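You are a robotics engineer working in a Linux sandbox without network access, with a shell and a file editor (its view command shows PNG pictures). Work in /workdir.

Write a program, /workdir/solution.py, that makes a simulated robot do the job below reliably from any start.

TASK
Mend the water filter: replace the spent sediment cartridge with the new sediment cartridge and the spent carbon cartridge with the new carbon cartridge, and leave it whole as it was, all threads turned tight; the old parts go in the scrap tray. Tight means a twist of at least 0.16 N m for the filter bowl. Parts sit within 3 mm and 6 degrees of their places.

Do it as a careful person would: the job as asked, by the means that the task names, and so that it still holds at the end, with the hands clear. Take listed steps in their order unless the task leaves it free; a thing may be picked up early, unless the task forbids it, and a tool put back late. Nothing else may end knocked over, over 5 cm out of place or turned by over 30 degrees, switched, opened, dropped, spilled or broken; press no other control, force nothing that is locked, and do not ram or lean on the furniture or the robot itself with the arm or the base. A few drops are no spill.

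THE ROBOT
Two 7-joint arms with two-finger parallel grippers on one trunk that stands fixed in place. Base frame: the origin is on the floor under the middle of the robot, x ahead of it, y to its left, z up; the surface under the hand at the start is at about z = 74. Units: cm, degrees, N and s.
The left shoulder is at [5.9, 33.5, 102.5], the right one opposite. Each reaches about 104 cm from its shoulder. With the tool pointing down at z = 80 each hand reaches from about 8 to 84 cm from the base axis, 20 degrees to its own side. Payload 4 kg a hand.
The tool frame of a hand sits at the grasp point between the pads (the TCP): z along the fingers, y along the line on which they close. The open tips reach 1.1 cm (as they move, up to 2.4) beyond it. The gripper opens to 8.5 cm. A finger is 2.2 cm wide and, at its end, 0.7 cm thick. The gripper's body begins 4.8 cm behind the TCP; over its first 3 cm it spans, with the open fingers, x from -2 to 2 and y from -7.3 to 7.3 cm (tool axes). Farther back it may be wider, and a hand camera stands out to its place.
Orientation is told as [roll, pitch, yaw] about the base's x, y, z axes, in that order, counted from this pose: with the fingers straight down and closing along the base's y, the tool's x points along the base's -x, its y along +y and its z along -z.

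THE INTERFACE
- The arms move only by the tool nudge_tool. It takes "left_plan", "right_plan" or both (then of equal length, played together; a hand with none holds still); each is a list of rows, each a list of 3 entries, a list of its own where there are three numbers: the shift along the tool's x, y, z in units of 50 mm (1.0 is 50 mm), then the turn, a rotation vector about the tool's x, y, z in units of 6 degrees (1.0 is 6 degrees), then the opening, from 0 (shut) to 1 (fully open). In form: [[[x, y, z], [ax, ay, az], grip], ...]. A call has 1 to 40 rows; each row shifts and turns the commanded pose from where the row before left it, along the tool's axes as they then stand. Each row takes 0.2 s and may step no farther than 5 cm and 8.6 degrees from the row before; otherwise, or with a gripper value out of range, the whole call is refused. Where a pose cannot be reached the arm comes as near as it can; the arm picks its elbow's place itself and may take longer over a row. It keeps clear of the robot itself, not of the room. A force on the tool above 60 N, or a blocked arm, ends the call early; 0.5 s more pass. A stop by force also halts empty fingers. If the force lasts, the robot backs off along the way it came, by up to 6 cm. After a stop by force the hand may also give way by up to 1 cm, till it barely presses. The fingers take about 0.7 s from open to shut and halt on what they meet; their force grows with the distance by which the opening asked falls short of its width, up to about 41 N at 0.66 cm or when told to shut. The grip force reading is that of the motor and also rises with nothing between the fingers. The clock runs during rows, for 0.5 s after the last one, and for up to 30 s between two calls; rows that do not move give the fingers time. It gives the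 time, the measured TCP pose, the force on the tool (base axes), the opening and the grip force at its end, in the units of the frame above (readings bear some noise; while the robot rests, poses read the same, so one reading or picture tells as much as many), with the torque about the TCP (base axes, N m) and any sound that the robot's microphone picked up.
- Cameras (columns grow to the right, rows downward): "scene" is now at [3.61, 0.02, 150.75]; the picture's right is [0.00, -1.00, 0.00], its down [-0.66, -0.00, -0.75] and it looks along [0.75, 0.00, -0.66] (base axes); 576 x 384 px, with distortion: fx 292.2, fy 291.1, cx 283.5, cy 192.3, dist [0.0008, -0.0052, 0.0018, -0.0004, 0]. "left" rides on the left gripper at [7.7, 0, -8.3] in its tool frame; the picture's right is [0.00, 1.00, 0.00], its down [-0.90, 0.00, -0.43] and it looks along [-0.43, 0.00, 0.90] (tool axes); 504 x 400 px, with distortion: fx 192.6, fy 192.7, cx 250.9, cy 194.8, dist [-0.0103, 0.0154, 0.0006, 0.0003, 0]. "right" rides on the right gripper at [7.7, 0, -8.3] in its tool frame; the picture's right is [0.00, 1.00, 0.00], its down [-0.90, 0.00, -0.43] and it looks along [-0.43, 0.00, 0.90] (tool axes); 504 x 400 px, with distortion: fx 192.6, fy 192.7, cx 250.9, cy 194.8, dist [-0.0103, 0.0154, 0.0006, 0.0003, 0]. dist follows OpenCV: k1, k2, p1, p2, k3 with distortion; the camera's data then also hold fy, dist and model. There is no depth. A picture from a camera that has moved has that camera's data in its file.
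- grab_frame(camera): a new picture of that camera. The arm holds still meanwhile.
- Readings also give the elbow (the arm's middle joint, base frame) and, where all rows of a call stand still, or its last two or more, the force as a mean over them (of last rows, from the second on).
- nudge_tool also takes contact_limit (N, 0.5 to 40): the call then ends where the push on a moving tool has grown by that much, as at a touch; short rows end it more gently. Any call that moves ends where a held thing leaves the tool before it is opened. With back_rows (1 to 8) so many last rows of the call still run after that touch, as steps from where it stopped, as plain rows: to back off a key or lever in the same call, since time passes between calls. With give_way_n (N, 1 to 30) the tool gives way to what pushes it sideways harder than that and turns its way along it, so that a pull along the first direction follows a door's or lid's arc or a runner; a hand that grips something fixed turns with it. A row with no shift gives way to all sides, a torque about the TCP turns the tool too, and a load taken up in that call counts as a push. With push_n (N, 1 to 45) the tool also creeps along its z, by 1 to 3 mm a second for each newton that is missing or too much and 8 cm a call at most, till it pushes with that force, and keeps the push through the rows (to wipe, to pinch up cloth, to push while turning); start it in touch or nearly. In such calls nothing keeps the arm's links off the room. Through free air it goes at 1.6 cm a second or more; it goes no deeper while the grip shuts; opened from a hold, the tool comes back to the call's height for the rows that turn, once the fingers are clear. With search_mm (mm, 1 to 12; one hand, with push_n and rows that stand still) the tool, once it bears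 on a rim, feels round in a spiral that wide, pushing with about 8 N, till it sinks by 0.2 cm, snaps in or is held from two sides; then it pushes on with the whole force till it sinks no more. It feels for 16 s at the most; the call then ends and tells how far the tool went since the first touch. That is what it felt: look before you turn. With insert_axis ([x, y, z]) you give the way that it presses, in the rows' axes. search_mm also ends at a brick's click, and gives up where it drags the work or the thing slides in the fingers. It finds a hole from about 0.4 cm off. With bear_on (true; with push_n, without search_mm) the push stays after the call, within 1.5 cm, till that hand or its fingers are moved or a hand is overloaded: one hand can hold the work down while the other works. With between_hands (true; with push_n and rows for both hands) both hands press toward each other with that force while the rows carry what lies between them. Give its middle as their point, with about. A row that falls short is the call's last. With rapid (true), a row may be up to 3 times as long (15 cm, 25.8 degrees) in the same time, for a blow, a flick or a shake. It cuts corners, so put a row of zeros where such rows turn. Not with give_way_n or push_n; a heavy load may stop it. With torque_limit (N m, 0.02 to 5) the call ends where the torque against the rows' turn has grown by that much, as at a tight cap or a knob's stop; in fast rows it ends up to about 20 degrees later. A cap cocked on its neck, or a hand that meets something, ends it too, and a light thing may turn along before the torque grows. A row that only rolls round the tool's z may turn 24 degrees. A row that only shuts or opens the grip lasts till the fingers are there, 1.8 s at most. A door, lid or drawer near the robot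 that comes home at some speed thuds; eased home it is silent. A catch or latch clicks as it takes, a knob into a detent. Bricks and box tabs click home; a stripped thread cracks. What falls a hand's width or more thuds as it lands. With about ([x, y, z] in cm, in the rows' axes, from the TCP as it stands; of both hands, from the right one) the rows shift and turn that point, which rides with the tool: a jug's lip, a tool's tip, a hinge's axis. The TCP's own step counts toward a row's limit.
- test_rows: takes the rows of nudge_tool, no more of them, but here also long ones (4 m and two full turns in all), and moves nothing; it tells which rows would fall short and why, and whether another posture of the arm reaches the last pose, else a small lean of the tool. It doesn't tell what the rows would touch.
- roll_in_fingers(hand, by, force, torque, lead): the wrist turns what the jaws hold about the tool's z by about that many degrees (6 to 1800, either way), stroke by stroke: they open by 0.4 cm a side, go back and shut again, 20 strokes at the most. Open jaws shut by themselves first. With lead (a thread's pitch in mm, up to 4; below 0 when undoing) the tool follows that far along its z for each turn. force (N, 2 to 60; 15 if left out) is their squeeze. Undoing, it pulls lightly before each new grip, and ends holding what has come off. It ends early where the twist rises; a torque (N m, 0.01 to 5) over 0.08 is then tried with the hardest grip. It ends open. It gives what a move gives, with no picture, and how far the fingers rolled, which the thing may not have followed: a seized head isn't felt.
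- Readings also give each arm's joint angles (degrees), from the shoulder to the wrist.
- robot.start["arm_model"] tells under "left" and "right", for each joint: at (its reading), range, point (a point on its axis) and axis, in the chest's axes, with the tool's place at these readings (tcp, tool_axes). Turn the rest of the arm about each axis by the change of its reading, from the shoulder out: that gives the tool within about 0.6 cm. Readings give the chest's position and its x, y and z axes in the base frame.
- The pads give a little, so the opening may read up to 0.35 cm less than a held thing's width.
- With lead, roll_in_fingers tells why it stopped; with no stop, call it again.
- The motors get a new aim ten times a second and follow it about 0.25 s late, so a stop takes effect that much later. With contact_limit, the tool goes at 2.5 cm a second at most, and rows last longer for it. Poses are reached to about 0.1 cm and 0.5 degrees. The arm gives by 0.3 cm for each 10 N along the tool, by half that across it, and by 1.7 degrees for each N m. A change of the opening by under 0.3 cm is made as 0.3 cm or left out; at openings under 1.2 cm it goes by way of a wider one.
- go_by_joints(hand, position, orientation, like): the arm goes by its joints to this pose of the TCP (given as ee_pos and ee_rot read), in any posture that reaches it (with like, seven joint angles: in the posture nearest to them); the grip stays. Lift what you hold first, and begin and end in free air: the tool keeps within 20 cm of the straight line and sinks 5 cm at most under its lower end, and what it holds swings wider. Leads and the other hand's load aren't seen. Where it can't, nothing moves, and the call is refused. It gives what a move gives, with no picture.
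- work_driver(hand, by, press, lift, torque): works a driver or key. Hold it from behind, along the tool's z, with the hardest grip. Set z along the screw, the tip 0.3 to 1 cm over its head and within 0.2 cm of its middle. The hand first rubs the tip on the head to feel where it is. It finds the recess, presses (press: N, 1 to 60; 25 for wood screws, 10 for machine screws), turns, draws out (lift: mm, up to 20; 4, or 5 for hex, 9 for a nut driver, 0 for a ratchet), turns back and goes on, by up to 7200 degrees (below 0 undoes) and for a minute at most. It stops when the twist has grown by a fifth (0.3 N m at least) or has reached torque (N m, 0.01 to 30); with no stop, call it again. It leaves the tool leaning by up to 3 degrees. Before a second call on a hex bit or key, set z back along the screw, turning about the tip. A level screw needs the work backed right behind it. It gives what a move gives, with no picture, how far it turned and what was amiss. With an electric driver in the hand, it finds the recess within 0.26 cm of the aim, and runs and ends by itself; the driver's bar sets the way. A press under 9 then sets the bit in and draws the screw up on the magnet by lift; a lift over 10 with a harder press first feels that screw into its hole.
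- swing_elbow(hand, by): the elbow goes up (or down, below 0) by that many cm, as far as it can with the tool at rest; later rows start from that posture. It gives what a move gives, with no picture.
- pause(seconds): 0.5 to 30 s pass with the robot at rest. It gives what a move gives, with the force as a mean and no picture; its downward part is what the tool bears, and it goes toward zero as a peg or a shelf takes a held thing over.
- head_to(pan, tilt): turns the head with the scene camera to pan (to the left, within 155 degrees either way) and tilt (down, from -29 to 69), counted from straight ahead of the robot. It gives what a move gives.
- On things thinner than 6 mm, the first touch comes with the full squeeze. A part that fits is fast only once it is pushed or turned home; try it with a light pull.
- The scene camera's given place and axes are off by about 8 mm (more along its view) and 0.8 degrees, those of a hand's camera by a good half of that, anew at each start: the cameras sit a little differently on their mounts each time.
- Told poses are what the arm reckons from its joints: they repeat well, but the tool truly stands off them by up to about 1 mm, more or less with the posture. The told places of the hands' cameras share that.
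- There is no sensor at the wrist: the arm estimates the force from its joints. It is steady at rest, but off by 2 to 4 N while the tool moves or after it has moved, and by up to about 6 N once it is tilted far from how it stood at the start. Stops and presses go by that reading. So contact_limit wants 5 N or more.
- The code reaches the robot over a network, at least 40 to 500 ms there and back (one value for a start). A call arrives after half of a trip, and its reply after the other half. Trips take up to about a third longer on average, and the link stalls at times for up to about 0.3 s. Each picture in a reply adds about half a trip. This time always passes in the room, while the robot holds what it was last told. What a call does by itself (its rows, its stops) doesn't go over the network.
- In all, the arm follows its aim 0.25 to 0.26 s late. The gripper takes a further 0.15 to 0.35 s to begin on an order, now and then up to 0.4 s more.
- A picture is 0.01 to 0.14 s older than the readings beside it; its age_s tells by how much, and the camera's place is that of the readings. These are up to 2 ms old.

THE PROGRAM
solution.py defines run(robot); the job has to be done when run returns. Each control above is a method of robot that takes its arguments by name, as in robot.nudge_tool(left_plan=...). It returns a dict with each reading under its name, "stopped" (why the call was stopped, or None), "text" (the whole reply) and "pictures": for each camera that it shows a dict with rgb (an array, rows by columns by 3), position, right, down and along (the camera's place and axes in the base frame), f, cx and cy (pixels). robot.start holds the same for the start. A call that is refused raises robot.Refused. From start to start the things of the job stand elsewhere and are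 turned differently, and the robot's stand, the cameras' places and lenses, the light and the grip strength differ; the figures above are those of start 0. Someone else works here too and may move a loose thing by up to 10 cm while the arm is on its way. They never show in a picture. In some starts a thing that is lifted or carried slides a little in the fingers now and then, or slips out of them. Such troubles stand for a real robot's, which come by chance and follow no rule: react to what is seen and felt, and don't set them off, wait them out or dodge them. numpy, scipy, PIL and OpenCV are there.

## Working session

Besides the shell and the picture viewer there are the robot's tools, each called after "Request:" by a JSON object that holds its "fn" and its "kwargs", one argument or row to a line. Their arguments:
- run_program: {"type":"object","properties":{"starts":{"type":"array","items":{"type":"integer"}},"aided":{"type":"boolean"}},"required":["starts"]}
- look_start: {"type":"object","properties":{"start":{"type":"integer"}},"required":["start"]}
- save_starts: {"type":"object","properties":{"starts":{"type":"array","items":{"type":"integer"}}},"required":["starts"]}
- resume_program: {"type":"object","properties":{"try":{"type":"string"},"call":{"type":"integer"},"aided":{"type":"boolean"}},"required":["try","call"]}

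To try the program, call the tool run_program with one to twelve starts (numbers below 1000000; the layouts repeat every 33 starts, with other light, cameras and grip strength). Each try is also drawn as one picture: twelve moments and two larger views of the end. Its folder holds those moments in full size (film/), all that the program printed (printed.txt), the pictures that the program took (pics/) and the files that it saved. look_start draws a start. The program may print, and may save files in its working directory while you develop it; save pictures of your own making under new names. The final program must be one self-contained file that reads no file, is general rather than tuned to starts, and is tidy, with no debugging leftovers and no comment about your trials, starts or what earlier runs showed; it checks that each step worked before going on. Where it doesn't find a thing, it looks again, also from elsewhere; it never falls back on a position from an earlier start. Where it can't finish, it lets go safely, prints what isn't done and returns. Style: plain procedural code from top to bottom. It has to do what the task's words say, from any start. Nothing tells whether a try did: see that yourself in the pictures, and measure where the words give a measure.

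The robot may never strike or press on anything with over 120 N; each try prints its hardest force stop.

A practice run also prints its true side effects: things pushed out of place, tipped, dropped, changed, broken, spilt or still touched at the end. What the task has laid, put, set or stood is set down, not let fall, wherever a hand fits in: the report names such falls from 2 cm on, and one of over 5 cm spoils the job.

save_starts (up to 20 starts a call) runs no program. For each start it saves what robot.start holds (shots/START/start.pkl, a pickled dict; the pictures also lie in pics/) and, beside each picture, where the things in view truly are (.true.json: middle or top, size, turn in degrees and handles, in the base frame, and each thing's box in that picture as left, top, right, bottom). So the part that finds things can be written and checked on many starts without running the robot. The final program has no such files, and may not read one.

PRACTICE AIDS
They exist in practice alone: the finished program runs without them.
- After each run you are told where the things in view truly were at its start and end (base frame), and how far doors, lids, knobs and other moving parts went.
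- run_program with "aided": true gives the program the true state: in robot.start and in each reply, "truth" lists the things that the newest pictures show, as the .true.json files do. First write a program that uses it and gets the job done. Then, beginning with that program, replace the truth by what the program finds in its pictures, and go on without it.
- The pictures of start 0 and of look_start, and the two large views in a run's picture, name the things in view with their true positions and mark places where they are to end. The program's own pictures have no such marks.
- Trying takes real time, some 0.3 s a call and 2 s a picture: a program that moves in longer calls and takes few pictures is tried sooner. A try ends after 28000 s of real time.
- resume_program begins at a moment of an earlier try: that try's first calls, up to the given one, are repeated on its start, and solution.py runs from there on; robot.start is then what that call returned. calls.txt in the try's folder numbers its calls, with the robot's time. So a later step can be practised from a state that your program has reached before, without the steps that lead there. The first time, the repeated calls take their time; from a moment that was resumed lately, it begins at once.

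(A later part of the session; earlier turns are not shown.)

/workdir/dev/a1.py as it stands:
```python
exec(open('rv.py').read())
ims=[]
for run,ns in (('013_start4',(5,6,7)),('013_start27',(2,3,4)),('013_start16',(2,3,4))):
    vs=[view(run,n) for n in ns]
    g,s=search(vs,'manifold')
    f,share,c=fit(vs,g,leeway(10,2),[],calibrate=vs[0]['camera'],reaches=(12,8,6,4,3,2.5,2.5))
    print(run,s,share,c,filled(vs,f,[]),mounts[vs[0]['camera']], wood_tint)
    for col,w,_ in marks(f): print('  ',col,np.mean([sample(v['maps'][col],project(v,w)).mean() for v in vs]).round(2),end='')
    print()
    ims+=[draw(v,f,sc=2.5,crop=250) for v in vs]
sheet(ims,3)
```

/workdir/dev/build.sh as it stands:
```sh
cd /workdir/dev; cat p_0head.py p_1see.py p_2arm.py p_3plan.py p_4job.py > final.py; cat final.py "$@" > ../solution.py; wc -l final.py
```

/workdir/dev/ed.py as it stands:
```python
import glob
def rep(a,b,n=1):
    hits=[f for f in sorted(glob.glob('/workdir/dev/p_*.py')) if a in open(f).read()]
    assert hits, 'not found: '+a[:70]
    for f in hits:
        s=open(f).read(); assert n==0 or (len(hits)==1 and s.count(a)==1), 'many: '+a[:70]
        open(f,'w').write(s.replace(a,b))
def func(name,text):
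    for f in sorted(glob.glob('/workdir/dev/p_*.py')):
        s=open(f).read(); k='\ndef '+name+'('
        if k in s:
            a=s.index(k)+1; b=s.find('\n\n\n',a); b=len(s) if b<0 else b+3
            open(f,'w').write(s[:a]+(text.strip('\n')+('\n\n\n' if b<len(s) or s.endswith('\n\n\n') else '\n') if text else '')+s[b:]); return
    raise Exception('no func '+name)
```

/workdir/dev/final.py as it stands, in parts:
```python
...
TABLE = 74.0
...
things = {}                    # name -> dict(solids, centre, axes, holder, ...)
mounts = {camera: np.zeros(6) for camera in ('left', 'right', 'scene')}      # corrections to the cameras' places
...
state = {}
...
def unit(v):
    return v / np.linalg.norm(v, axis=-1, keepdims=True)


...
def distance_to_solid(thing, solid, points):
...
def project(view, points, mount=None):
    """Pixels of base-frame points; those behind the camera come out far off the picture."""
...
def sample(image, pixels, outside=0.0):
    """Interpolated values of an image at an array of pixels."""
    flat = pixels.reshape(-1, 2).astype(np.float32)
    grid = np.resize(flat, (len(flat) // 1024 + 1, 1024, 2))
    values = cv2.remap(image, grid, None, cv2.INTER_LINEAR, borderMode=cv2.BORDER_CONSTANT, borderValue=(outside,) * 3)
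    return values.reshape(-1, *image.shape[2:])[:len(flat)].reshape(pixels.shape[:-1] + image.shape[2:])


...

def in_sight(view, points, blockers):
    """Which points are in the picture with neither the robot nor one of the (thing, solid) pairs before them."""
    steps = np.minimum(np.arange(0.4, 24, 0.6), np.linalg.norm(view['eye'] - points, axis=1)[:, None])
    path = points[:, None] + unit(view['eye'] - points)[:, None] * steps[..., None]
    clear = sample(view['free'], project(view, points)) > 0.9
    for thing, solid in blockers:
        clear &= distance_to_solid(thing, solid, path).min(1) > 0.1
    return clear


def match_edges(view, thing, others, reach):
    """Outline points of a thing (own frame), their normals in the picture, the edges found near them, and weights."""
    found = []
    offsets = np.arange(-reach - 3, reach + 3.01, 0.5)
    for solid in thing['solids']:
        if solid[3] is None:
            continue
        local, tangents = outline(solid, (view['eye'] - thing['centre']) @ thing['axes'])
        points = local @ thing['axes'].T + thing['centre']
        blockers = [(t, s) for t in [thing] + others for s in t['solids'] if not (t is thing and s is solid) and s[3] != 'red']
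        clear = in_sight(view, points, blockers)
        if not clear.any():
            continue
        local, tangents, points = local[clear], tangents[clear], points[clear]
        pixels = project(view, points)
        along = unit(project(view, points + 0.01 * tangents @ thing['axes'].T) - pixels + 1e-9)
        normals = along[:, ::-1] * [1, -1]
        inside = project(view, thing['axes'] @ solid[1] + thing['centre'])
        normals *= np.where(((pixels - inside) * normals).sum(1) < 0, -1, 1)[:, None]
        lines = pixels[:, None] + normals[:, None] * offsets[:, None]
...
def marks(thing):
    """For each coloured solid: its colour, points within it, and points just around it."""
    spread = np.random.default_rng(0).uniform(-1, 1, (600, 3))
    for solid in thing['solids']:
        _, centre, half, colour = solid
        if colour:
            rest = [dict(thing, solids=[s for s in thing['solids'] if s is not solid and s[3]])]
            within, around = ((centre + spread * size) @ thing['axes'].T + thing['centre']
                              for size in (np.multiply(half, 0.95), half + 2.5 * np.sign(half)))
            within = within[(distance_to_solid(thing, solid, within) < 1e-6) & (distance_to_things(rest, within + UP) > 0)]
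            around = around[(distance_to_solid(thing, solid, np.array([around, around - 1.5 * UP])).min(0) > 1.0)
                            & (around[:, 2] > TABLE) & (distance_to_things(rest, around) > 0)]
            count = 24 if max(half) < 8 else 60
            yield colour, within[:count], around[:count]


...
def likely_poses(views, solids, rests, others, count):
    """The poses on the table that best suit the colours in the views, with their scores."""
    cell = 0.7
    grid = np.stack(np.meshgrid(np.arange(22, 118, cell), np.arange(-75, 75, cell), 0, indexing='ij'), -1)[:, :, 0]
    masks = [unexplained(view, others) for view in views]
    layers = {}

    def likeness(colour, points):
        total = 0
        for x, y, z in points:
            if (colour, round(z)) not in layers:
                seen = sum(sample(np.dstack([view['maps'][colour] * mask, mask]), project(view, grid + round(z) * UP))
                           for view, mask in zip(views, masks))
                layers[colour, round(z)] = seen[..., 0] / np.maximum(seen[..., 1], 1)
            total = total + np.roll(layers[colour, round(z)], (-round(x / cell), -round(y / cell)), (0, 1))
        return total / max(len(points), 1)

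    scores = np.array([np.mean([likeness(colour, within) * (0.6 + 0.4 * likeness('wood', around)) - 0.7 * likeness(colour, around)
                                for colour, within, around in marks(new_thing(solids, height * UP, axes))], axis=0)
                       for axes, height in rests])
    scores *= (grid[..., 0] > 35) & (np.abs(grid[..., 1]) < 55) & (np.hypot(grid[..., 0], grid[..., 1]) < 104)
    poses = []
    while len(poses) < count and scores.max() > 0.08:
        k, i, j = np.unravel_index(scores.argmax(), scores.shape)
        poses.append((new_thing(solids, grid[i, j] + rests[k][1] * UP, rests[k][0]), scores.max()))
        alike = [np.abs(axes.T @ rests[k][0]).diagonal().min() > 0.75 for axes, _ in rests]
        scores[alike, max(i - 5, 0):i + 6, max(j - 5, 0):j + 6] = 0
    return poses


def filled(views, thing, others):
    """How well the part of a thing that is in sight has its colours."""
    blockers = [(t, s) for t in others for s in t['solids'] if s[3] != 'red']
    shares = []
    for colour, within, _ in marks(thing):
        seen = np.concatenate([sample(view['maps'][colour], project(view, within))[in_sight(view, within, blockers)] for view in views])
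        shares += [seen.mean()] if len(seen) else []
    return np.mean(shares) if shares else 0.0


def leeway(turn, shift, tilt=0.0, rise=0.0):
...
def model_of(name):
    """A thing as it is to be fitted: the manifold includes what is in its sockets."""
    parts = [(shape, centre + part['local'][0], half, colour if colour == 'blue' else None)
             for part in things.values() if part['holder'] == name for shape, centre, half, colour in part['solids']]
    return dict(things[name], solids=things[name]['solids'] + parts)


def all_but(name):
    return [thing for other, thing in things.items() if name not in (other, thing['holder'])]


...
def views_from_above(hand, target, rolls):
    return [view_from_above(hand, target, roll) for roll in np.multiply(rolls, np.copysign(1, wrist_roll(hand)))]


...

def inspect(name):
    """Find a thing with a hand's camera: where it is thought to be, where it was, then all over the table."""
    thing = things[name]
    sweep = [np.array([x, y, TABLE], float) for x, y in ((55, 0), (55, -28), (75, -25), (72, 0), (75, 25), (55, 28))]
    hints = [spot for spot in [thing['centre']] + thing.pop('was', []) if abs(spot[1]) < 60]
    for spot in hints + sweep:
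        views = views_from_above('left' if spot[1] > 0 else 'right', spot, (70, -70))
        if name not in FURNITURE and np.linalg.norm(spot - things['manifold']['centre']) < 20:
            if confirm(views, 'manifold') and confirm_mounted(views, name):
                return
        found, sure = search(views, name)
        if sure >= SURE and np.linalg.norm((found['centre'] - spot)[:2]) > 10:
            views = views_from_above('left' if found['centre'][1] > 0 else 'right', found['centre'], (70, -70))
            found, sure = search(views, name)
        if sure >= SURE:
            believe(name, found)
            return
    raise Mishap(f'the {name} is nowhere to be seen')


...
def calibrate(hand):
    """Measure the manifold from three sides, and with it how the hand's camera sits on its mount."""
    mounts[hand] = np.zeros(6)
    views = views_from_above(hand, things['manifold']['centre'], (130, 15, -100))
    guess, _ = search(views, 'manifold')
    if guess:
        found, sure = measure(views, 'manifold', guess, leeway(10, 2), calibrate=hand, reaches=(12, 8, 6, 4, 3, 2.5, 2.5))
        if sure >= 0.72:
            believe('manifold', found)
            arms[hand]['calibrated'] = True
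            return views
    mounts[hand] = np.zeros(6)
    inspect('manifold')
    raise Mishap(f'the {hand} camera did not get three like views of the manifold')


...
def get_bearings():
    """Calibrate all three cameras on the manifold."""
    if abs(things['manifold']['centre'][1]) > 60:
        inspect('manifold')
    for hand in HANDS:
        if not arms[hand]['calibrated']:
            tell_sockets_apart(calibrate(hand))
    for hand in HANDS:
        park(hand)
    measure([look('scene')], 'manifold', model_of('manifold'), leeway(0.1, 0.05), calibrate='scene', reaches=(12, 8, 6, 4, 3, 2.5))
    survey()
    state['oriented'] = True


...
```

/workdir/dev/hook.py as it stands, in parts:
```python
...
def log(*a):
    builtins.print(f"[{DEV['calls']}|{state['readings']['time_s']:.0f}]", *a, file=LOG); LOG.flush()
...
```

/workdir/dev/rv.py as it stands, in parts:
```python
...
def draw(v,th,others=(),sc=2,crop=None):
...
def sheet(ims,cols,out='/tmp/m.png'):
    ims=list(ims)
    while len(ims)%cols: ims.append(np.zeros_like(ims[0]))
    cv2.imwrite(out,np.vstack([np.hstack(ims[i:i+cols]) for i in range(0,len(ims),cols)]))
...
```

View /tmp/m.png

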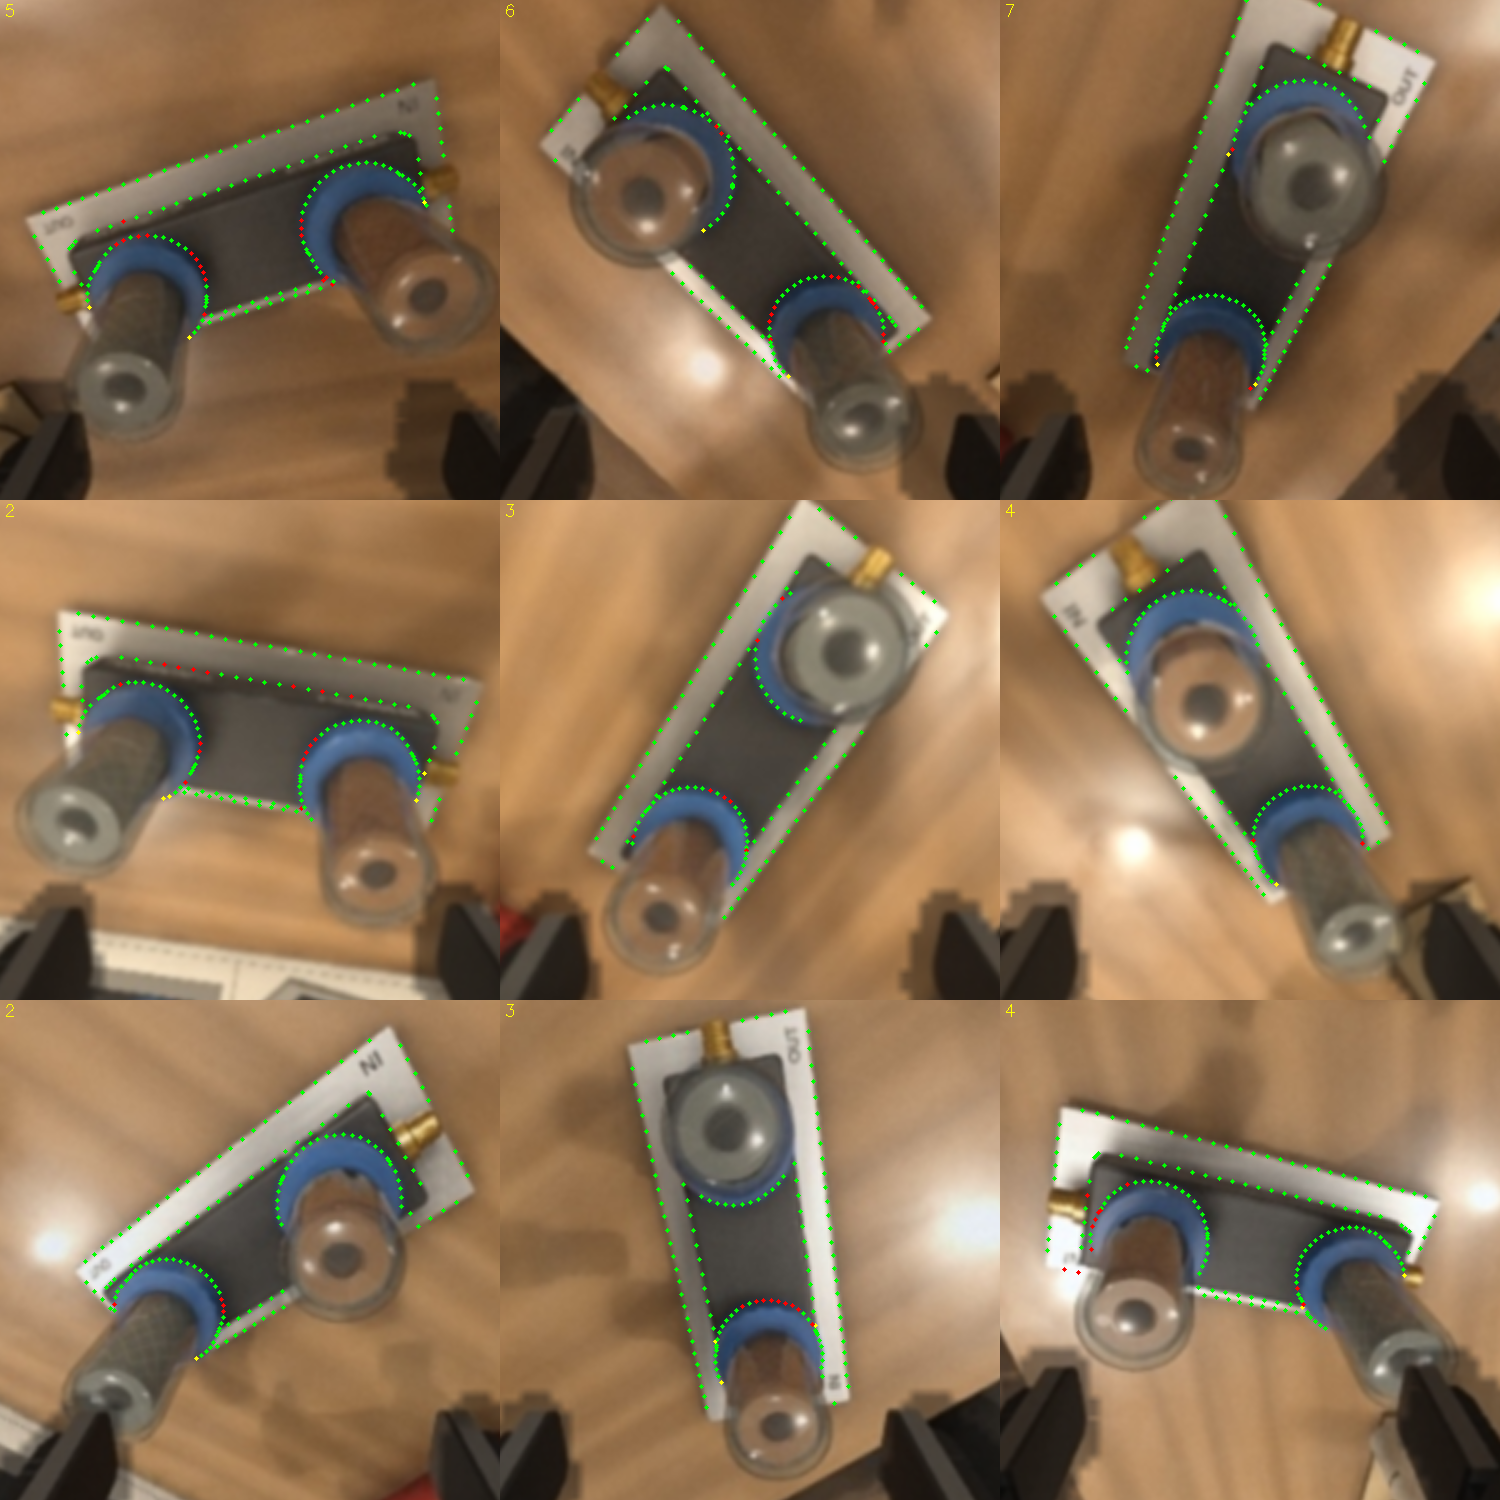

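```bash
cd /workdir/dev; cat > /tmp/e.py <<'E'
import sys; sys.path.insert(0,'/workdir/dev')
from ed import *
rep('''    """For each coloured solid: its colour, points within it, and points just around it."""''','''    """Each coloured solid with points within it and points just around it."""''')
rep("yield colour, within[:count], around[:count]","yield solid, within[:count], around[:count]")
rep("for colour, within, around in marks(new_thing","for (*_, colour), within, around in marks(new_thing")
func('filled','''
def filled(views, thing, others):
    """How well the part of a thing that is in sight has its colours."""
    shares = []
    for solid, within, _ in marks(thing):
        seen = np.concatenate([sample(view['maps'][solid[3]], project(view, within))[in_sight(view, within, solid, [thing] + others)]
                               for view in views])
        shares += [seen.mean()] if len(seen) > 2 else []
    return np.mean(shares) if shares else 0.0
''')
func('in_sight','''
def in_sight(view, points, own, blockers):
    """Which points of a solid are in the picture with neither the robot nor another solid of these things before them."""
    steps = np.minimum(np.arange(0.4, 24, 0.6), np.linalg.norm(view['eye'] - points, axis=1)[:, None])
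    path = points[:, None] + unit(view['eye'] - points)[:, None] * steps[..., None]
    clear = sample(view['free'], project(view, points)) > 0.9
    for thing in blockers:
        for solid in thing['solids']:
            if solid[3] != 'red' and not (thing is blockers[0] and solid is own):
                clear &= distance_to_solid(thing, solid, path).min(1) > 0.1
    return clear
''')
rep('''        blockers = [(t, s) for t in [thing] + others for s in t['solids'] if not (t is thing and s is solid) and s[3] != 'red']
        clear = in_sight(view, points, blockers)
''','''        clear = in_sight(view, points, solid, [thing] + others)
''')
E
python /tmp/e.py; sh build.sh hook.py; sed -i "s/for col,w,_ in marks(f): print('  ',col,np.mean(\[sample(v\['maps'\]\[col\]/for (*_,col),w,_ in marks(f): print('  ',col,np.mean([sample(v['maps'][col]/" a1.py; python a1.py
```

```text
1390 final.py
013_start4 0.47071583514099785 0.8989247311827957 465 0.98530096 [-0.    0.   -0.    0.57  0.1  -0.38] {'scene': array([ 0.21, -0.59], dtype=float32), 'left': array([ 0.27, -0.68], dtype=float32), 'right': array([ 0.33, -0.79], dtype=float32)}
   steel 0.67   dark 0.55   blue 0.35   blue 0.36
013_start27 0.5742793791574279 0.926829268292683 451 0.9660021 [ 0.01 -0.   -0.    0.12 -0.2  -0.42] {'scene': array([ 0.28, -0.65], dtype=float32), 'left': array([ 0.28, -0.69], dtype=float32)}
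   steel 0.7   dark 0.55   blue 0.28   blue 0.33
013_start16 0.45494505494505494 0.9343544857768052 457 0.98542804 [-0.   -0.   -0.   -0.31 -0.14  0.99] {'scene': array([ 0.32, -0.71], dtype=float32), 'left': array([ 0.27, -0.65], dtype=float32)}
   steel 0.68   dark 0.58   blue 0.3   blue 0.28
```

```bash
cd /workdir/dev; cat > /tmp/e.py <<'E'
import sys; sys.path.insert(0,'/workdir/dev')
from ed import *
rep('''def inspect(name):
    """Find a thing with a hand's camera: where it is thought to be, where it was, then all over the table."""
    thing = things[name]
    sweep = [np.array([x, y, TABLE], float) for x, y in ((55, 0), (55, -28), (75, -25), (72, 0), (75, 25), (55, 28))]
    hints = [spot for spot in [thing['centre']] + thing.pop('was', []) if abs(spot[1]) < 60]
    for spot in hints + sweep:
''','''def places_to_look(name):
    """Where a thing is thought to be, where it was, then all over the table."""
    sweep = [np.array([x, y, TABLE], float) for x, y in ((55, 0), (55, -28), (75, -25), (72, 0), (75, 25), (55, 28))]
    return [spot for spot in [things[name]['centre']] + things[name].pop('was', []) if abs(spot[1]) < 60] + sweep


def inspect(name):
    """Find a thing with a hand's camera."""
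    for spot in places_to_look(name):
''')
rep('''    mounts[hand] = np.zeros(6)
    views = views_from_above(hand, things['manifold']['centre'], (130, 15, -100))
''','''    spots = places_to_look('manifold')
    views = views_from_above(hand, spots[state['setbacks'] // 2 % len(spots)], (130, 15, -100))
''')
rep('''    mounts[hand] = np.zeros(6)
    inspect('manifold')
''','''    mounts[hand] = np.zeros(6)
''')
rep('''    if abs(things['manifold']['centre'][1]) > 60:
        inspect('manifold')
''','')
E
python /tmp/e.py; sed -i "s/    if not DEV.get('quiet'): log(f\"   v{views/    if not DEV.get('quiet') and abs(guess['centre'][1]) < 100: log(f\"   v{views/" hook.py; sh build.sh hook.py
```

```text
1390 final.py
```

Request:
{"fn": "run_program", "kwargs": {
  "starts": [4,16],
  "aided": true
}}

```text
start 4: the program ran to its end; ended at 398 s after 268 calls; force stops 0; side effects: none; picture: runs/014_start4/film.png
truly, at the start (base frame, cm): filter manifold middle [54.0, 3.9, 77.1], turned -84.0 degrees; new sediment cartridge middle [58.9, -31.9, 75.5], turned 129.0 degrees; new carbon cartridge middle [68.2, -29.3, 78.5], turned 147.0 degrees; filter bowl middle [53.5, 9.4, 83.5], turned -84.0 degrees; filter bowl middle [54.5, -1.5, 83.5], turned -84.0 degrees; spent sediment cartridge middle [53.5, 9.4, 82.9], turned -84.0 degrees; spent carbon cartridge middle [54.5, -1.5, 82.9], turned -84.0 degrees; scrap top [67.8, 35.3, 74.4], turned -81.0 degrees; cartridge board middle [66.1, -20.0, 74.7], turned -78.0 degrees
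truly, at the end (base frame, cm): filter manifold middle [54.0, 3.9, 77.1], turned -84.0 degrees; new sediment cartridge middle [47.5, 40.4, 75.5], turned 108.0 degrees; new carbon cartridge middle [68.2, -29.3, 78.5], turned 147.0 degrees; filter bowl middle [50.0, 27.1, 78.9], turned 90.0 degrees; filter bowl middle [54.5, -1.5, 83.5], turned -84.0 degrees; spent sediment cartridge middle [70.6, 36.4, 75.9], turned 24.0 degrees; spent carbon cartridge middle [54.5, -1.5, 82.9], turned -84.0 degrees; scrap top [67.8, 35.3, 74.4], turned -81.0 degrees; scrap tray middle [67.8, 35.3, 75.7], turned -81.0 degrees
    the new sediment does not go home
    the right arm did not get through: stopped in row 26 (right hand): the arm was blocked (hand on the other arm); the commanded pose is now the measured one
    the left arm did not get through: stopped in row 7 (left hand): the arm was blocked (hand on the other arm); the commanded pose is now the measured one
    the right arm did not get through: stopped in row 2 (right hand): the arm was blocked (forearm on the other arm); the commanded pose is now the measured one
    the left arm did not get through: stopped in row 1 (left hand): the arm was blocked (upper arm on the other arm); the commanded pose is now the measured one
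    the left arm did not get through: stopped in row 2 (right hand): the arm was blocked (forearm on the other arm); the commanded pose is now the measured one
    the left arm did not get through: stopped in row 2 (right hand): the arm was blocked (forearm on the other arm); the commanded pose is now the measured one
    the left arm did not get through: stopped in row 2 (right hand): the arm was blocked (forearm on the other arm); the commanded pose is now the measured one
    the left arm did not get through: stopped in row 2 (right hand): the arm was blocked (forearm on the other arm); the commanded pose is now the measured one
    the left arm did not get through: stopped in row 2 (left hand): the arm was blocked (upper arm on the other arm); the commanded pose is now the measured one
Not done: the new sediment cartridge is not in its socket
Not done: the sediment bowl is not screwed on tight
Not done: the spent carbon cartridge is not in the scrap tray
Not done: the new carbon cartridge is not in its socket
end 397.6 cpu 25

start 16: the program ran to its end; ended at 290 s after 153 calls; force stops 0; side effects: tf sediment old on the floor; tf sediment old was dropped, not set down; picture: runs/014_start16/film.png
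truly, at the start (base frame, cm): filter manifold middle [65.4, 10.3, 77.1], turned -25.0 degrees; new sediment cartridge middle [73.6, -9.6, 79.3], turned -110.0 degrees; new carbon cartridge middle [80.7, -28.5, 75.5], turned 32.0 degrees; filter bowl middle [60.4, 12.6, 83.5], turned -25.0 degrees; filter bowl middle [70.4, 7.9, 83.5], turned -25.0 degrees; spent sediment cartridge middle [60.4, 12.6, 82.9], turned -25.0 degrees; spent carbon cartridge middle [70.4, 7.9, 82.9], turned -25.0 degrees; scrap top [77.6, 39.1, 74.4], turned -103.0 degrees; cartridge board middle [75.4, -15.6, 74.7], turned -105.0 degrees
truly, at the end (base frame, cm): filter manifold middle [65.4, 10.3, 77.1], turned -25.0 degrees; new sediment cartridge middle [73.6, -9.6, 79.3], turned -110.0 degrees; new carbon cartridge middle [80.7, -28.5, 75.5], turned 32.0 degrees; filter bowl middle [60.2, 41.0, 78.9], turned 159.0 degrees; filter bowl middle [70.4, 7.9, 83.5], turned -25.0 degrees; spent sediment cartridge middle [17.1, 56.2, 1.5], turned -121.0 degrees; spent carbon cartridge middle [70.4, 7.9, 82.9], turned -25.0 degrees; scrap top [77.6, 39.1, 74.4], turned -103.0 degrees
    the spent sediment cannot be brought to the tray as it is held
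    the spent sediment cannot be brought to the table as it is held
    the spent sediment cannot be brought to the table as it is held
    the spent sediment cannot be brought to the table as it is held
    the spent sediment cannot be brought to the table as it is held
    the spent sediment cannot be brought to the table as it is held
    the spent sediment cannot be brought to the table as it is held
    the spent sediment cannot be brought to the table as it is held
Not done: the spent sediment cartridge is not in the scrap tray
Not done: the new sediment cartridge is not in its socket
Not done: the sediment bowl is not screwed on tight
Not done: the spent carbon cartridge is not in the scrap tray
Not done: the new carbon cartridge is not in its socket
end 289.5 cpu 20
```

```bash
cd /workdir/runs; sed -n '8,135p' 014_start4/log.txt | cut -c1-150 | sed 's/  */ /g'
```

```text
[15|21] v4 l manifold 0.95 d[ 0.07 -0.04 0. ] err [0.05 0.05 0. ] tilt 0/0
[26|39] v7 r SEARCH manifold 0.44 [54.39 3.66 74. ] err [ 0.39 -0.24 0. ] tilt 0/0
[26|39] v7 r manifold 0.92 d[-0.46 0.35 0. ] err [-0.07 0.11 0. ] tilt 0/0
[29|45] v8 s manifold 0.77 d[-0. -0.01 0. ] err [-0.07 0.1 0. ] tilt 0/0
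[30|45] v9 s leaflet 0.52 d[-0.24 1.4 0. ] 
[30|45] v9 s SEARCH leaflet 0.54 [86.69 2.09 87.2 ] 
[30|45] v9 s manifold 0.75 d[-0.01 -0.03 0. ] err [-0.08 0.08 0. ] tilt 0/0
[30|45] v9 s tray 0.95 d[-0.19 1.35 0. ] err [0.1 0.52 0. ] tilt 0/None
[30|45] v9 s SEARCH tray 0.96 [67.88 35.84 74. ] err [0.08 0.54 0. ] tilt 0/None
[30|45] v9 s new sediment 0.98 d[-0.23 1.47 0. ] err [ 0.34 -0.31 0. ] tilt 90/90
[30|45] v9 s SEARCH new sediment 0.98 [ 59.25 -32.17 75.53] err [ 0.35 -0.27 0.03] tilt 90/90
[30|45] v9 s new carbon 0.98 d[0. 1.39 0. ] err [ 2.93 -1.6 -3. ] tilt 90/0
[30|45] v9 s SEARCH new carbon 0.95 [ 70.79 -30.73 75.81] err [ 2.59 -1.43 -2.69] tilt 90/0
[30|45] ## 45 s: look at the tray
[36|54] v11 l SEARCH tray 0.70 [67.9 35.23 74. ] err [ 0.1 -0.07 0. ] tilt 0/None
[36|54] ## 54 s: look at the new sediment
[44|65] v13 r SEARCH new sediment 1.00 [ 58.83 -31.81 75.61] err [-0.07 0.09 0.11] tilt 89/90
[44|65] ## 65 s: look at the new carbon
[50|72] v15 r SEARCH new carbon 1.00 [ 68.17 -29.27 78.64] err [-0.03 0.03 0.14] tilt 0/0
[50|72] ## 72 s: unscrew the sediment bowl
[50|72] plan left c0.0 slant-0 lean0 y0 o6.4 r10 [53.38 9.48 84.7 ] post[55. 54. 71. 0.]
[55|78] v16 l manifold 0.89 d[ 0.1 -0.05 0. ] err [0.03 0.06 0. ] tilt 0/0
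[59|82] v17 l manifold 0.96 d[-0.01 0. 0. ] err [0.02 0.06 0. ] tilt 0/0
[60|86] at [ 0.02 -0.03 0.05] [17.8, 42.2, -14.5, 84.7, 12.0, 54.6, 62.0]
[68|102] borne 0.10 [818, 1090]
[76|120] borne 0.08 [542, 1090]
[84|139] borne 0.10 [262, 1090]
[92|157] borne 0.02 [-14, 1090]
[99|171] ## 171 s: put the sediment bowl down (table)
[100|171] v18 l sediment bowl 0.67 d[-0.06 -0.03 0.08] err [-0.01 0.07 0.13] tilt 0/0
[100|171] v18 l sediment bowl 0.03 d[-0.03 -0.11 -0.21] err [-0.51 -1.88 -3.05] tilt 23/0
[100|171] v18 l sediment bowl 0.27 d[0.23 0.69 0.42] err [ 0.03 -0.16 -2.13] tilt 11/0
[100|171] v18 l sediment bowl 0.38 d[0.06 0.29 1.46] err [ 0.12 0.46 -0.99] tilt 1/0
[100|171] v18 l sediment bowl 0.38 d[0.03 0.23 0.97] err [ 0.34 1.27 -1.58] tilt 12/0
[100|171] v18 l sediment bowl 0.42 d[-0.02 0.04 0.72] err [ 0.53 1.95 -2.11] tilt 23/0
[100|171] v18 l sediment bowl 0.16 d[-0.04 -0.2 -0.51] err [-0.5 -2. -2.07] tilt 24/0
[100|171] v18 l sediment bowl 0.48 d[0.02 0.21 0.83] err [-0.19 -0.6 -0.41] tilt 11/0
[100|171] v18 l sediment bowl 0.56 d[-0.02 0.11 0.78] err [ 0.04 0.23 -0.37] tilt 0/0
[100|171] v18 l sediment bowl 0.58 d[-0.06 -0.17 0.95] err [ 0.25 0.84 -0.29] tilt 11/0
[100|171] v18 l sediment bowl 0.46 d[-0.12 -0.38 0.97] err [ 0.43 1.45 -0.54] tilt 22/0
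[100|171] v18 l sediment bowl 0.06 d[-0.09 -0.3 0.29] err [-0.57 -2.06 -0.05] tilt 23/0
[100|171] v18 l sediment bowl 0.48 d[-0.01 0.14 -0.1 ] err [-0.22 -0.68 -0.14] tilt 11/0
[100|171] v18 l sediment bowl 0.67 d[-0.06 -0.03 0.08] err [-0.01 0.07 0.13] tilt 0/0
[100|171] v18 l sediment bowl 0.58 d[-0.06 -0.18 -0.22] err [ 0.25 0.82 -0.27] tilt 11/0
[100|171] v18 l sediment bowl 0.57 d[-0.13 -0.44 -0.15] err [ 0.42 1.42 -0.46] tilt 22/0
[100|171] v18 l sediment bowl 0.03 d[-0.14 -0.47 -0.03] err [-0.63 -2.27 0.81] tilt 24/0
[100|171] v18 l sediment bowl 0.40 d[-0.08 -0.19 -0.24] err [-0.29 -1.02 0.92] tilt 11/0
[100|171] v18 l sediment bowl 0.67 d[-0.06 -0.04 -1.07] err [-0.03 0.01 0.18] tilt 0/0
[100|171] v18 l sediment bowl 0.59 d[-0.11 -0.25 -0.67] err [0.2 0.74 0.49] tilt 11/0
[100|171] v18 l sediment bowl 0.42 d[-0.13 -0.4 -1.23] err [ 0.45 1.54 -0.38] tilt 23/0
[103|175] v19 l sediment bowl 0.70 d[-0.03 0.01 -0.03] err [-0.06 0.04 0.1 ] tilt 0/1
[103|175] v19 l sediment bowl 0.06 d[ 0.1 -0.13 -0.14] err [ 1.25 -1.63 -2.91] tilt 23/1
[103|175] v19 l sediment bowl 0.32 d[-0.37 0.53 0.74] err [ 0.16 -0.17 -1.72] tilt 11/1
[103|175] v19 l sediment bowl 0.39 d[-0.23 0.3 1.25] err [-0.31 0.41 -1.12] tilt 1/1
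[103|175] v19 l sediment bowl 0.39 d[-0.18 0.24 0.81] err [-0.81 1.07 -1.66] tilt 12/1
[103|175] v19 l sediment bowl 0.46 d[-0.07 0.08 0.61] err [-1.27 1.66 -2.16] tilt 24/1
[103|175] v19 l sediment bowl 0.02 d[ 0.07 -0.09 -0.11] err [ 1.2 -1.58 -1.57] tilt 23/1
[103|175] v19 l sediment bowl 0.48 d[-0.16 0.19 0.78] err [ 0.39 -0.53 -0.38] tilt 11/1
[103|175] v19 l sediment bowl 0.53 d[-0.09 0.1 0.77] err [-0.12 0.15 -0.3 ] tilt 0/1
[103|175] v19 l sediment bowl 0.65 d[ 0.03 -0.05 0.78] err [-0.59 0.75 -0.38] tilt 11/1
[103|175] v19 l sediment bowl 0.57 d[ 0.24 -0.32 0.87] err [-0.88 1.14 -0.54] tilt 22/1
[103|175] v19 l sediment bowl 0.06 d[ 0.05 -0.07 -0.11] err [ 1.19 -1.56 -0.37] tilt 23/1
[103|175] v19 l sediment bowl 0.49 d[-0.11 0.12 -0.12] err [ 0.41 -0.57 -0.07] tilt 11/1
[103|175] v19 l sediment bowl 0.70 d[-0.03 0.01 -0.03] err [-0.06 0.04 0.1 ] tilt 0/1
[103|175] v19 l sediment bowl 0.69 d[ 0.03 -0.08 -0.39] err [-0.57 0.71 -0.35] tilt 11/1
[103|175] v19 l sediment bowl 0.55 d[ 0.27 -0.36 -0.28] err [-0.87 1.14 -0.5 ] tilt 22/1
[103|175] v19 l sediment bowl 0.41 d[ 0.06 -0.09 0.01] err [ 1.16 -1.52 0.98] tilt 22/1
[103|175] v19 l sediment bowl 0.47 d[ 0.06 -0.11 -0.36] err [ 0.61 -0.82 0.88] tilt 11/1
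[103|175] v19 l sediment bowl 0.51 d[ 0.01 -0.03 -0.19] err [-0.02 0.01 1.14] tilt 0/1
[103|175] v19 l sediment bowl 0.61 d[ 0.05 -0.1 -1.5 ] err [-0.54 0.69 -0.26] tilt 11/1
[103|175] v19 l sediment bowl 0.56 d[ 0.29 -0.4 -1.43] err [-0.87 1.13 -0.47] tilt 23/1
[105|178] drop left c1.0 slant0 lean0 y0 o5.3 r15 [50.12 27. 80.12] post[46. 38. 44. -0.] [45.1, 77.9, 4.5]
[106|187] stop: stopped in row 15 (left hand): the force [50.15, 27.06, 80.21] F [-0.7, -0.1, 1.1] Tz 0.03 w 4.24 20
[106|187] feel short 0.09
[109|190] v20 l sediment bowl 0.84 d[ 0.02 0.05 -0.08] err [ 0.1 -0. -0.01] tilt 1/0
[109|190] ## 190 s: take the spent sediment cartridge
[109|190] plan left c1.5 slant55 lean55 y0 o5.4 r11 [52.29 9.11 85.29] post[38. 51. 20. 98.]
[112|197] v21 l manifold 1.00 d[0.24 0.08 0. ] err [0.26 0.14 0. ] tilt 0/0
[115|201] v22 l manifold 0.84 d[ 0.07 -0. 0. ] err [0.32 0.14 0. ] tilt 0/0
[118|206] at [ 0.02 -0.03 -0.02] [20.4, 57.3, -50.5, 119.1, 107.6, 88.5, 28.7]
[121|210] ## 210 s: put the spent sediment down (tray)
[122|210] v23 l spent sediment 0.83 d[-0.28 -0.03 0.16] err [0.12 0.02 0.19] tilt 3/0
[125|217] v24 l spent sediment 0.72 d[ 0.06 -0.1 0.1 ] err [ 0.02 -0.05 -0.06] tilt 89/86
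[125|217] v24 l spent sediment 0.30 d[ 0.1 -0.11 0.35] err [ 1.06 -2.35 0.18] tilt 71/86
[125|217] v24 l spent sediment 0.26 d[ 0.21 -0.41 0.36] err [ 1.17 -2.64 0.19] tilt 82/86
[125|217] v24 l spent sediment 0.34 d[ 0.21 -0.42 0.41] err [ 1.17 -2.65 0.24] tilt 88/86
[125|217] v24 l spent sediment 0.30 d[ 0.23 -0.46 0.45] err [ 1.2 -2.7 0.28] tilt 84/86
[125|217] v24 l spent sediment 0.24 d[ 0.05 -0.06 0.39] err [ 1.01 -2.29 0.22] tilt 70/86
[125|217] v24 l spent sediment 0.57 d[-0.12 0.37 0.76] err [ 0.32 -0.67 0.59] tilt 75/86
[125|217] v24 l spent sediment 0.57 d[-0.09 0.28 0.62] err [ 0.35 -0.76 0.46] tilt 83/86
[125|217] v24 l spent sediment 0.54 d[-0.1 0.3 0.47] err [ 0.34 -0.74 0.3 ] tilt 89/86
[125|217] v24 l spent sediment 0.50 d[-0.16 0.42 0.22] err [ 0.28 -0.62 0.06] tilt 82/86
[125|217] v24 l spent sediment 0.29 d[ 0.04 -0.07 -0.05] err [ 0.48 -1.12 -0.21] tilt 70/86
[125|217] v24 l spent sediment 0.71 d[-0.21 0.53 0.94] err [-0.25 0.59 0.78] tilt 79/86
[125|217] v24 l spent sediment 0.74 d[ 0.13 -0.19 0.35] err [ 0.08 -0.14 0.19] tilt 82/86
[125|217] v24 l spent sediment 0.72 d[ 0.06 -0.1 0.1 ] err [ 0.02 -0.05 -0.06] tilt 89/86
[125|217] v24 l spent sediment 0.57 d[-0.09 0.24 -0.24] err [-0.13 0.29 -0.4 ] tilt 78/86
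[125|217] v24 l spent sediment 0.67 d[0.01 0.02 0.12] err [-0.03 0.07 -0.04] tilt 80/86
[125|217] v24 l spent sediment 0.71 d[ 0.26 -0.53 0.94] err [-0.26 0.62 0.78] tilt 80/86
[125|217] v24 l spent sediment 0.70 d[ 0.26 -0.52 0.69] err [-0.26 0.63 0.54] tilt 85/86
[125|217] v24 l spent sediment 0.66 d[ 0.27 -0.54 0.53] err [-0.26 0.62 0.37] tilt 89/86
[125|217] v24 l spent sediment 0.37 d[ 0.04 -0.04 0. ] err [-0.49 1.11 -0.15] tilt 81/86
[125|217] v24 l spent sediment 0.31 d[ 0.12 -0.22 -0.75] err [-0.4 0.93 -0.9 ] tilt 63/86
[125|217] v24 l tray 0.74 d[0.3 0.25 0. ] err [0.4 0.18 0. ] tilt 0/None
[126|219] drop left c2.0 slant59 lean31 y-0 o4.1 r15 [69.38 38.37 76.93] post[ 60. 54. 110. -40.] [46.5, 71.5, 52.0]
[127|227] stop: stopped in row 15 (left hand): the force [69.4, 38.45, 77.02] F [-0.8, -1.6, 1.1] Tz 0.09 w 3.0 19
[127|227] feel short 0.09
[130|232] v25 l spent sediment 0.79 d[ 0.43 0.07 -0.03] err [0.13 0.03 0.09] tilt 89/90
[130|232] ## 232 s: take the new sediment cartridge
[130|232] plan right c0.8 slant-55 lean35 y0 o5.4 r15 [ 56.97 -33.31 76.77] post[39. 28. 30. 99.]
[135|239] v26 r new sediment 0.95 d[-0.05 -0.05 0.18] err [-0.13 0.04 0.18] tilt 90/90
[137|244] v27 r new sediment 0.88 d[-0.25 -0.16 0.29] err [-0.38 -0.13 0.29] tilt 89/90
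[141|249] at [-0.05 -0.01 -0.02] [-27.0, 46.1, -13.0, 118.5, -99.4, 20.2, -25.2]
[144|255] ## 255 s: put the new sediment down (socket)
[145|255] v28 r new sediment 0.69 d[-0.42 -0.36 0.26] err [-0.78 -0.57 0.27] tilt 88/90
[145|255] v28 r new sediment 0.48 d[-0.56 -0.49 0.5 ] err [1.04 0.87 0.51] tilt 61/90
[145|255] v28 r new sediment 0.38 d[-0.22 -0.19 -0.32] err [ 1.37 1.17 -0.31] tilt 76/90
[145|255] v28 r new sediment 0.76 d[-0. 0.02 0.25] err [1.59 1.37 0.26] tilt 84/90
[145|255] v28 r new sediment 0.12 d[ 0.03 0.02 -0.12] err [ 1.62 1.38 -0.11] tilt 79/90
[145|255] v28 r new sediment 0.18 d[0.16 0.13 0.26] err [1.75 1.49 0.27] tilt 70/90
[145|255] v28 r new sediment 0.39 d[0.21 0.17 0.04] err [0.79 0.71 0.05] tilt 76/90
[145|255] v28 r new sediment 0.45 d[-0.07 -0.06 0.03] err [0.51 0.48 0.04] tilt 80/90
[145|255] v28 r new sediment 0.61 d[-0.28 -0.23 -0.24] err [ 0.3 0.31 -0.23] tilt 87/90
[145|255] v28 r new sediment 0.14 d[-0.04 -0.04 -0.01] err [ 0.54 0.5 -0. ] tilt 79/90
[145|255] v28 r new sediment 0.10 d[ 0.12 0.11 -0.29] err [ 0.7 0.65 -0.28] tilt 68/90
[145|255] v28 r new sediment 0.13 d[-0.12 -0.12 -0.43] err [-0.48 -0.33 -0.42] tilt 72/90
[145|255] v28 r new sediment 0.53 d[0.03 0. 0.39] err [-0.33 -0.21 0.4 ] tilt 84/90
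[145|255] v28 r new sediment 0.69 d[-0.42 -0.36 0.26] err [-0.78 -0.57 0.27] tilt 88/90
```

View /workdir/runs/014_start4/film.png

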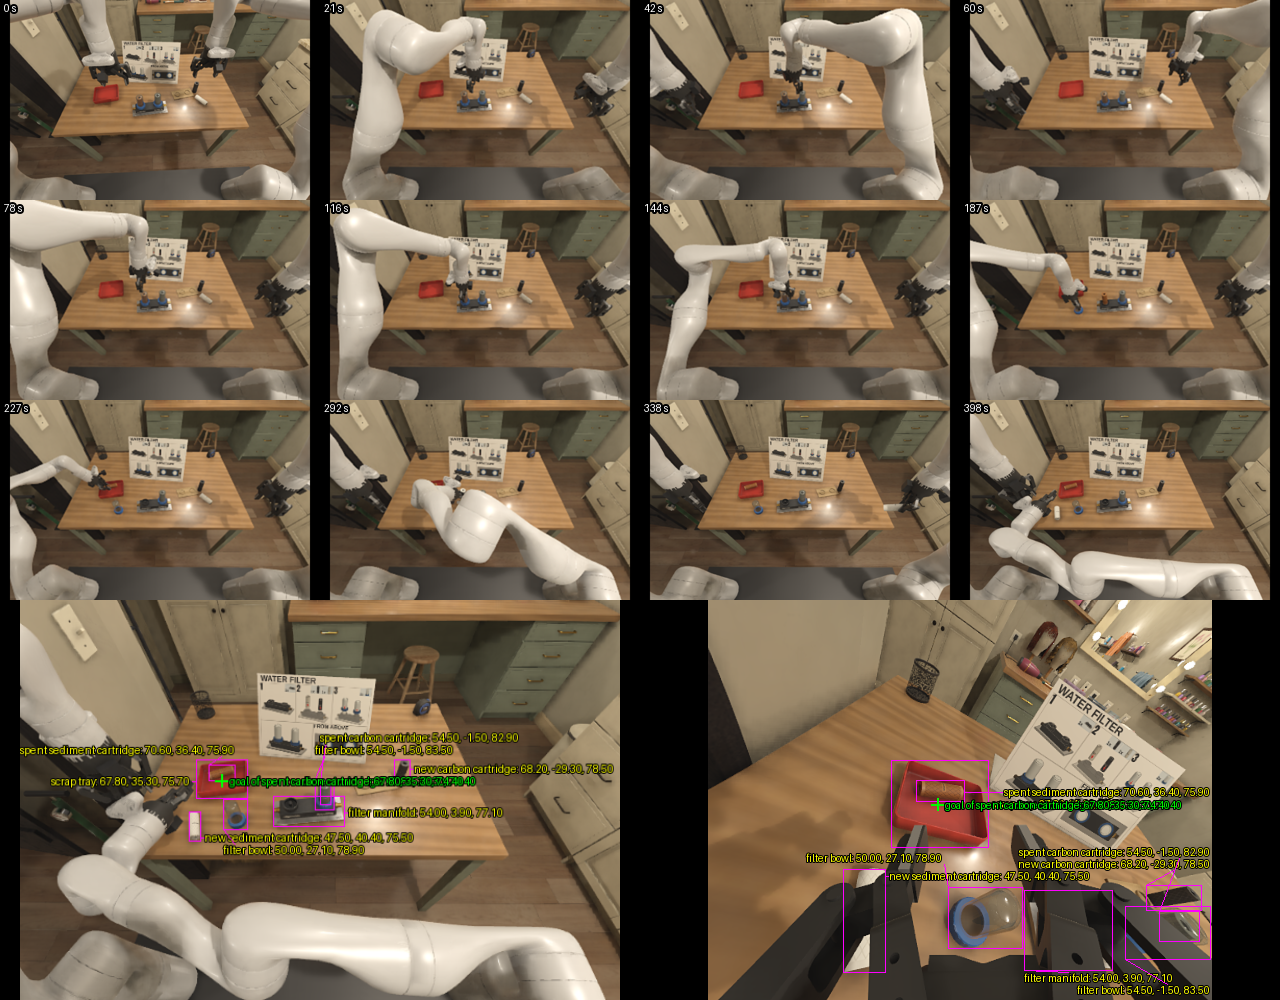

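```bash
cd /workdir/runs; cat > ../dev/lg.sh <<'E'
# lg.sh run [from [to]]  : compact log
f=/workdir/runs/$1/log.txt
sed 's/  */ /g; s/\[ /[/g; s/ \]/]/g; s/0\.\([0-9]\)/.\1/g' $f | sed -n "${2:-1},${3:-9999}p" | cut -c1-160
E
grep -n "##\|drop\|stop\|manifold\|feel" 014_start4/log.txt | sed -n '/255 s/,$p' | cut -c1-150 | sed 's/  */ /g' | head -32; echo; grep -n -v "sediment bowl 0" 014_start16/log.txt | sed -n '/take the spent/,$p' | sed 's/  */ /g' | head -8 | cut -c1-150;  cd ../dev; cat > a2.py <<'E'
exec(open('rv.py').read())
ims=[]
for run,n,name in [('014_start4',n,nm) for n,nm in ((17,'manifold'),(18,'sediment bowl'),(21,'manifold'),(22,'manifold'),(23,'spent sediment'),(24,'spent sediment'),(27,'new sediment'),(28,'new sediment'),(30,'new sediment'))]:
    v=view(run,n); ims.append(draw(v,model_of(name),all_but(name),sc=1))
sheet(ims,3)
E
python a2.py
```

```text
121:[144|255] ## 255 s: put the new sediment down (socket)
164:[148|263] v29 r manifold 0.85 d[-0.43 -0.03 0. ] err [-0.1 0.11 0. ] tilt 0/0
165:[150|265] drop right c1.5 slant-53 lean53 y-0 o4.1 r11 [52.51 9.93 84.82] post[ 61. 71. 126. -57.] [27.4, 65.5, -101.5]
187:[152|269] v30 r manifold 0.86 d[-0.03 -0.01 0. ] err [-0.13 0.1 0. ] tilt 0/0
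188:[156|274] stop: stopped in row 2 (right hand): the force [52.18, 10.03, 87.94] F [-0.4, 1.3, -3.0] Tz 0.15 w 3.08 13
189:[158|276] stop: stopped in row 2 (right hand): the force [52.18, 10.14, 87.94] F [0.7, 0.5, -1.4] Tz 0.11 w 3.08 13
190:[158|276] feel short 1.77
212:[160|277] v31 r manifold 0.91 d[ 0.07 -0.01 0. ] err [-0.06 0.09 0. ] tilt 0/0
213:[163|282] stop: stopped in row 6 (right hand): the force [52.08, 10.19, 87.92] F [-0.5, 1.4, -3.8] Tz 0.08 w 3.08 13
214:[165|284] stop: stopped in row 6 (right hand): the force [52.09, 10.02, 87.92] F [1.1, 0.1, -3.8] Tz 0.21 w 3.08 13
215:[165|284] feel short 1.13
217:[167|285] v32 r manifold 0.93 d[-0. 0.02 0. ] err [-0.06 0.11 0. ] tilt 0/0
218:[169|288] stop: stopped in row 2 (right hand): the force [52.32, 9.99, 87.93] F [-1.0, 0.4, -1.4] Tz 0.15 w 3.08 13
219:[171|290] stop: stopped in row 2 (right hand): the force [52.29, 9.89, 87.91] F [-0.7, 1.1, -3.2] Tz 0.0 w 3.08 13
220:[171|290] feel short 1.66
242:[173|290] v33 r manifold 0.91 d[-0.02 0.02 0. ] err [-0.08 0.13 0. ] tilt 0/0
243:[177|296] stop: stopped in row 6 (right hand): the force [52.01, 10.36, 87.94] F [0.1, 1.0, -3.3] Tz 0.12 w 3.08 13
244:[179|298] stop: stopped in row 4 (right hand): the force [52.0, 10.39, 87.9] F [-0.4, 0.0, -1.6] Tz 0.18 w 3.08 13
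245:[179|298] feel short 1.07
247:[181|299] v34 r manifold 0.91 d[ 0.01 -0.01 0. ] err [-0.07 0.12 0. ] tilt 0/0
248:[183|302] stop: stopped in row 4 (right hand): the force [52.05, 9.89, 87.91] F [1.6, -0.4, -3.0] Tz 0.17 w 3.08 13
249:[185|304] stop: stopped in row 4 (right hand): the force [52.12, 9.78, 87.91] F [1.1, -1.3, -2.8] Tz 0.32 w 3.08 13
250:[185|304] feel short 1.40
252:[187|305] v35 r manifold 0.94 d[ 0. -0.02 0. ] err [-0.07 0.1 0. ] tilt 0/0
253:[191|309] stop: stopped in row 3 (right hand): the force [52.29, 10.31, 87.89] F [0.5, -0.4, -4.2] Tz 0.26 w 3.08 13
254:[193|311] stop: stopped in row 3 (right hand): the force [52.29, 10.3, 87.91] F [1.3, -0.1, -2.8] Tz 0.05 w 3.08 13
255:[193|311] feel short 1.57
257:[195|312] v36 r manifold 0.91 d[0.01 0.02 0. ] err [-0.06 0.11 0. ] tilt 0/0
258:[197|315] stop: stopped in row 2 (right hand): the force [51.93, 10.06, 87.89] F [0.7, 0.4, -2.8] Tz 0.0 w 3.08 13
259:[199|317] stop: stopped in row 2 (right hand): the force [51.92, 10.03, 87.88] F [-1.8, 0.5, -3.6] Tz 0.21 w 3.08 13
260:[199|317] feel short 1.65
282:[201|317] v37 r manifold 0.94 d[-0.03 0. 0. ] err [-0.09 0.12 0. ] tilt 0/0

84:[116|227] ## 227 s: take the spent sediment cartridge
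85:[116|227] plan left c1.1 slant45 lean45 y0 o5.4 r11 [59.87 11.62 85.5 ] post[60. 72. 54. 46.]
86:[119|235] v23 l manifold 0.90 d[0.08 0.15 0. ] err [0.09 0.11 0. ] tilt 0/0
87:[124|242] v24 l manifold 0.78 d[ 0.01 -0. 0. ] err [0.09 0.11 0. ] tilt 0/0
88:[127|248] at [-0.03 -0.01 -0.04] [21.9, 63.5, -45.7, 72.8, 77.9, 95.3, 40.9]
89:[130|253] ## 253 s: put the spent sediment down (tray)
90:[131|253] v25 l spent sediment 0.89 d[-0.21 -0.3 0.02] err [-0.14 -0.14 0.12] tilt 4/0
91:[131|253] ## the spent sediment cannot be brought to the tray as it is held
```

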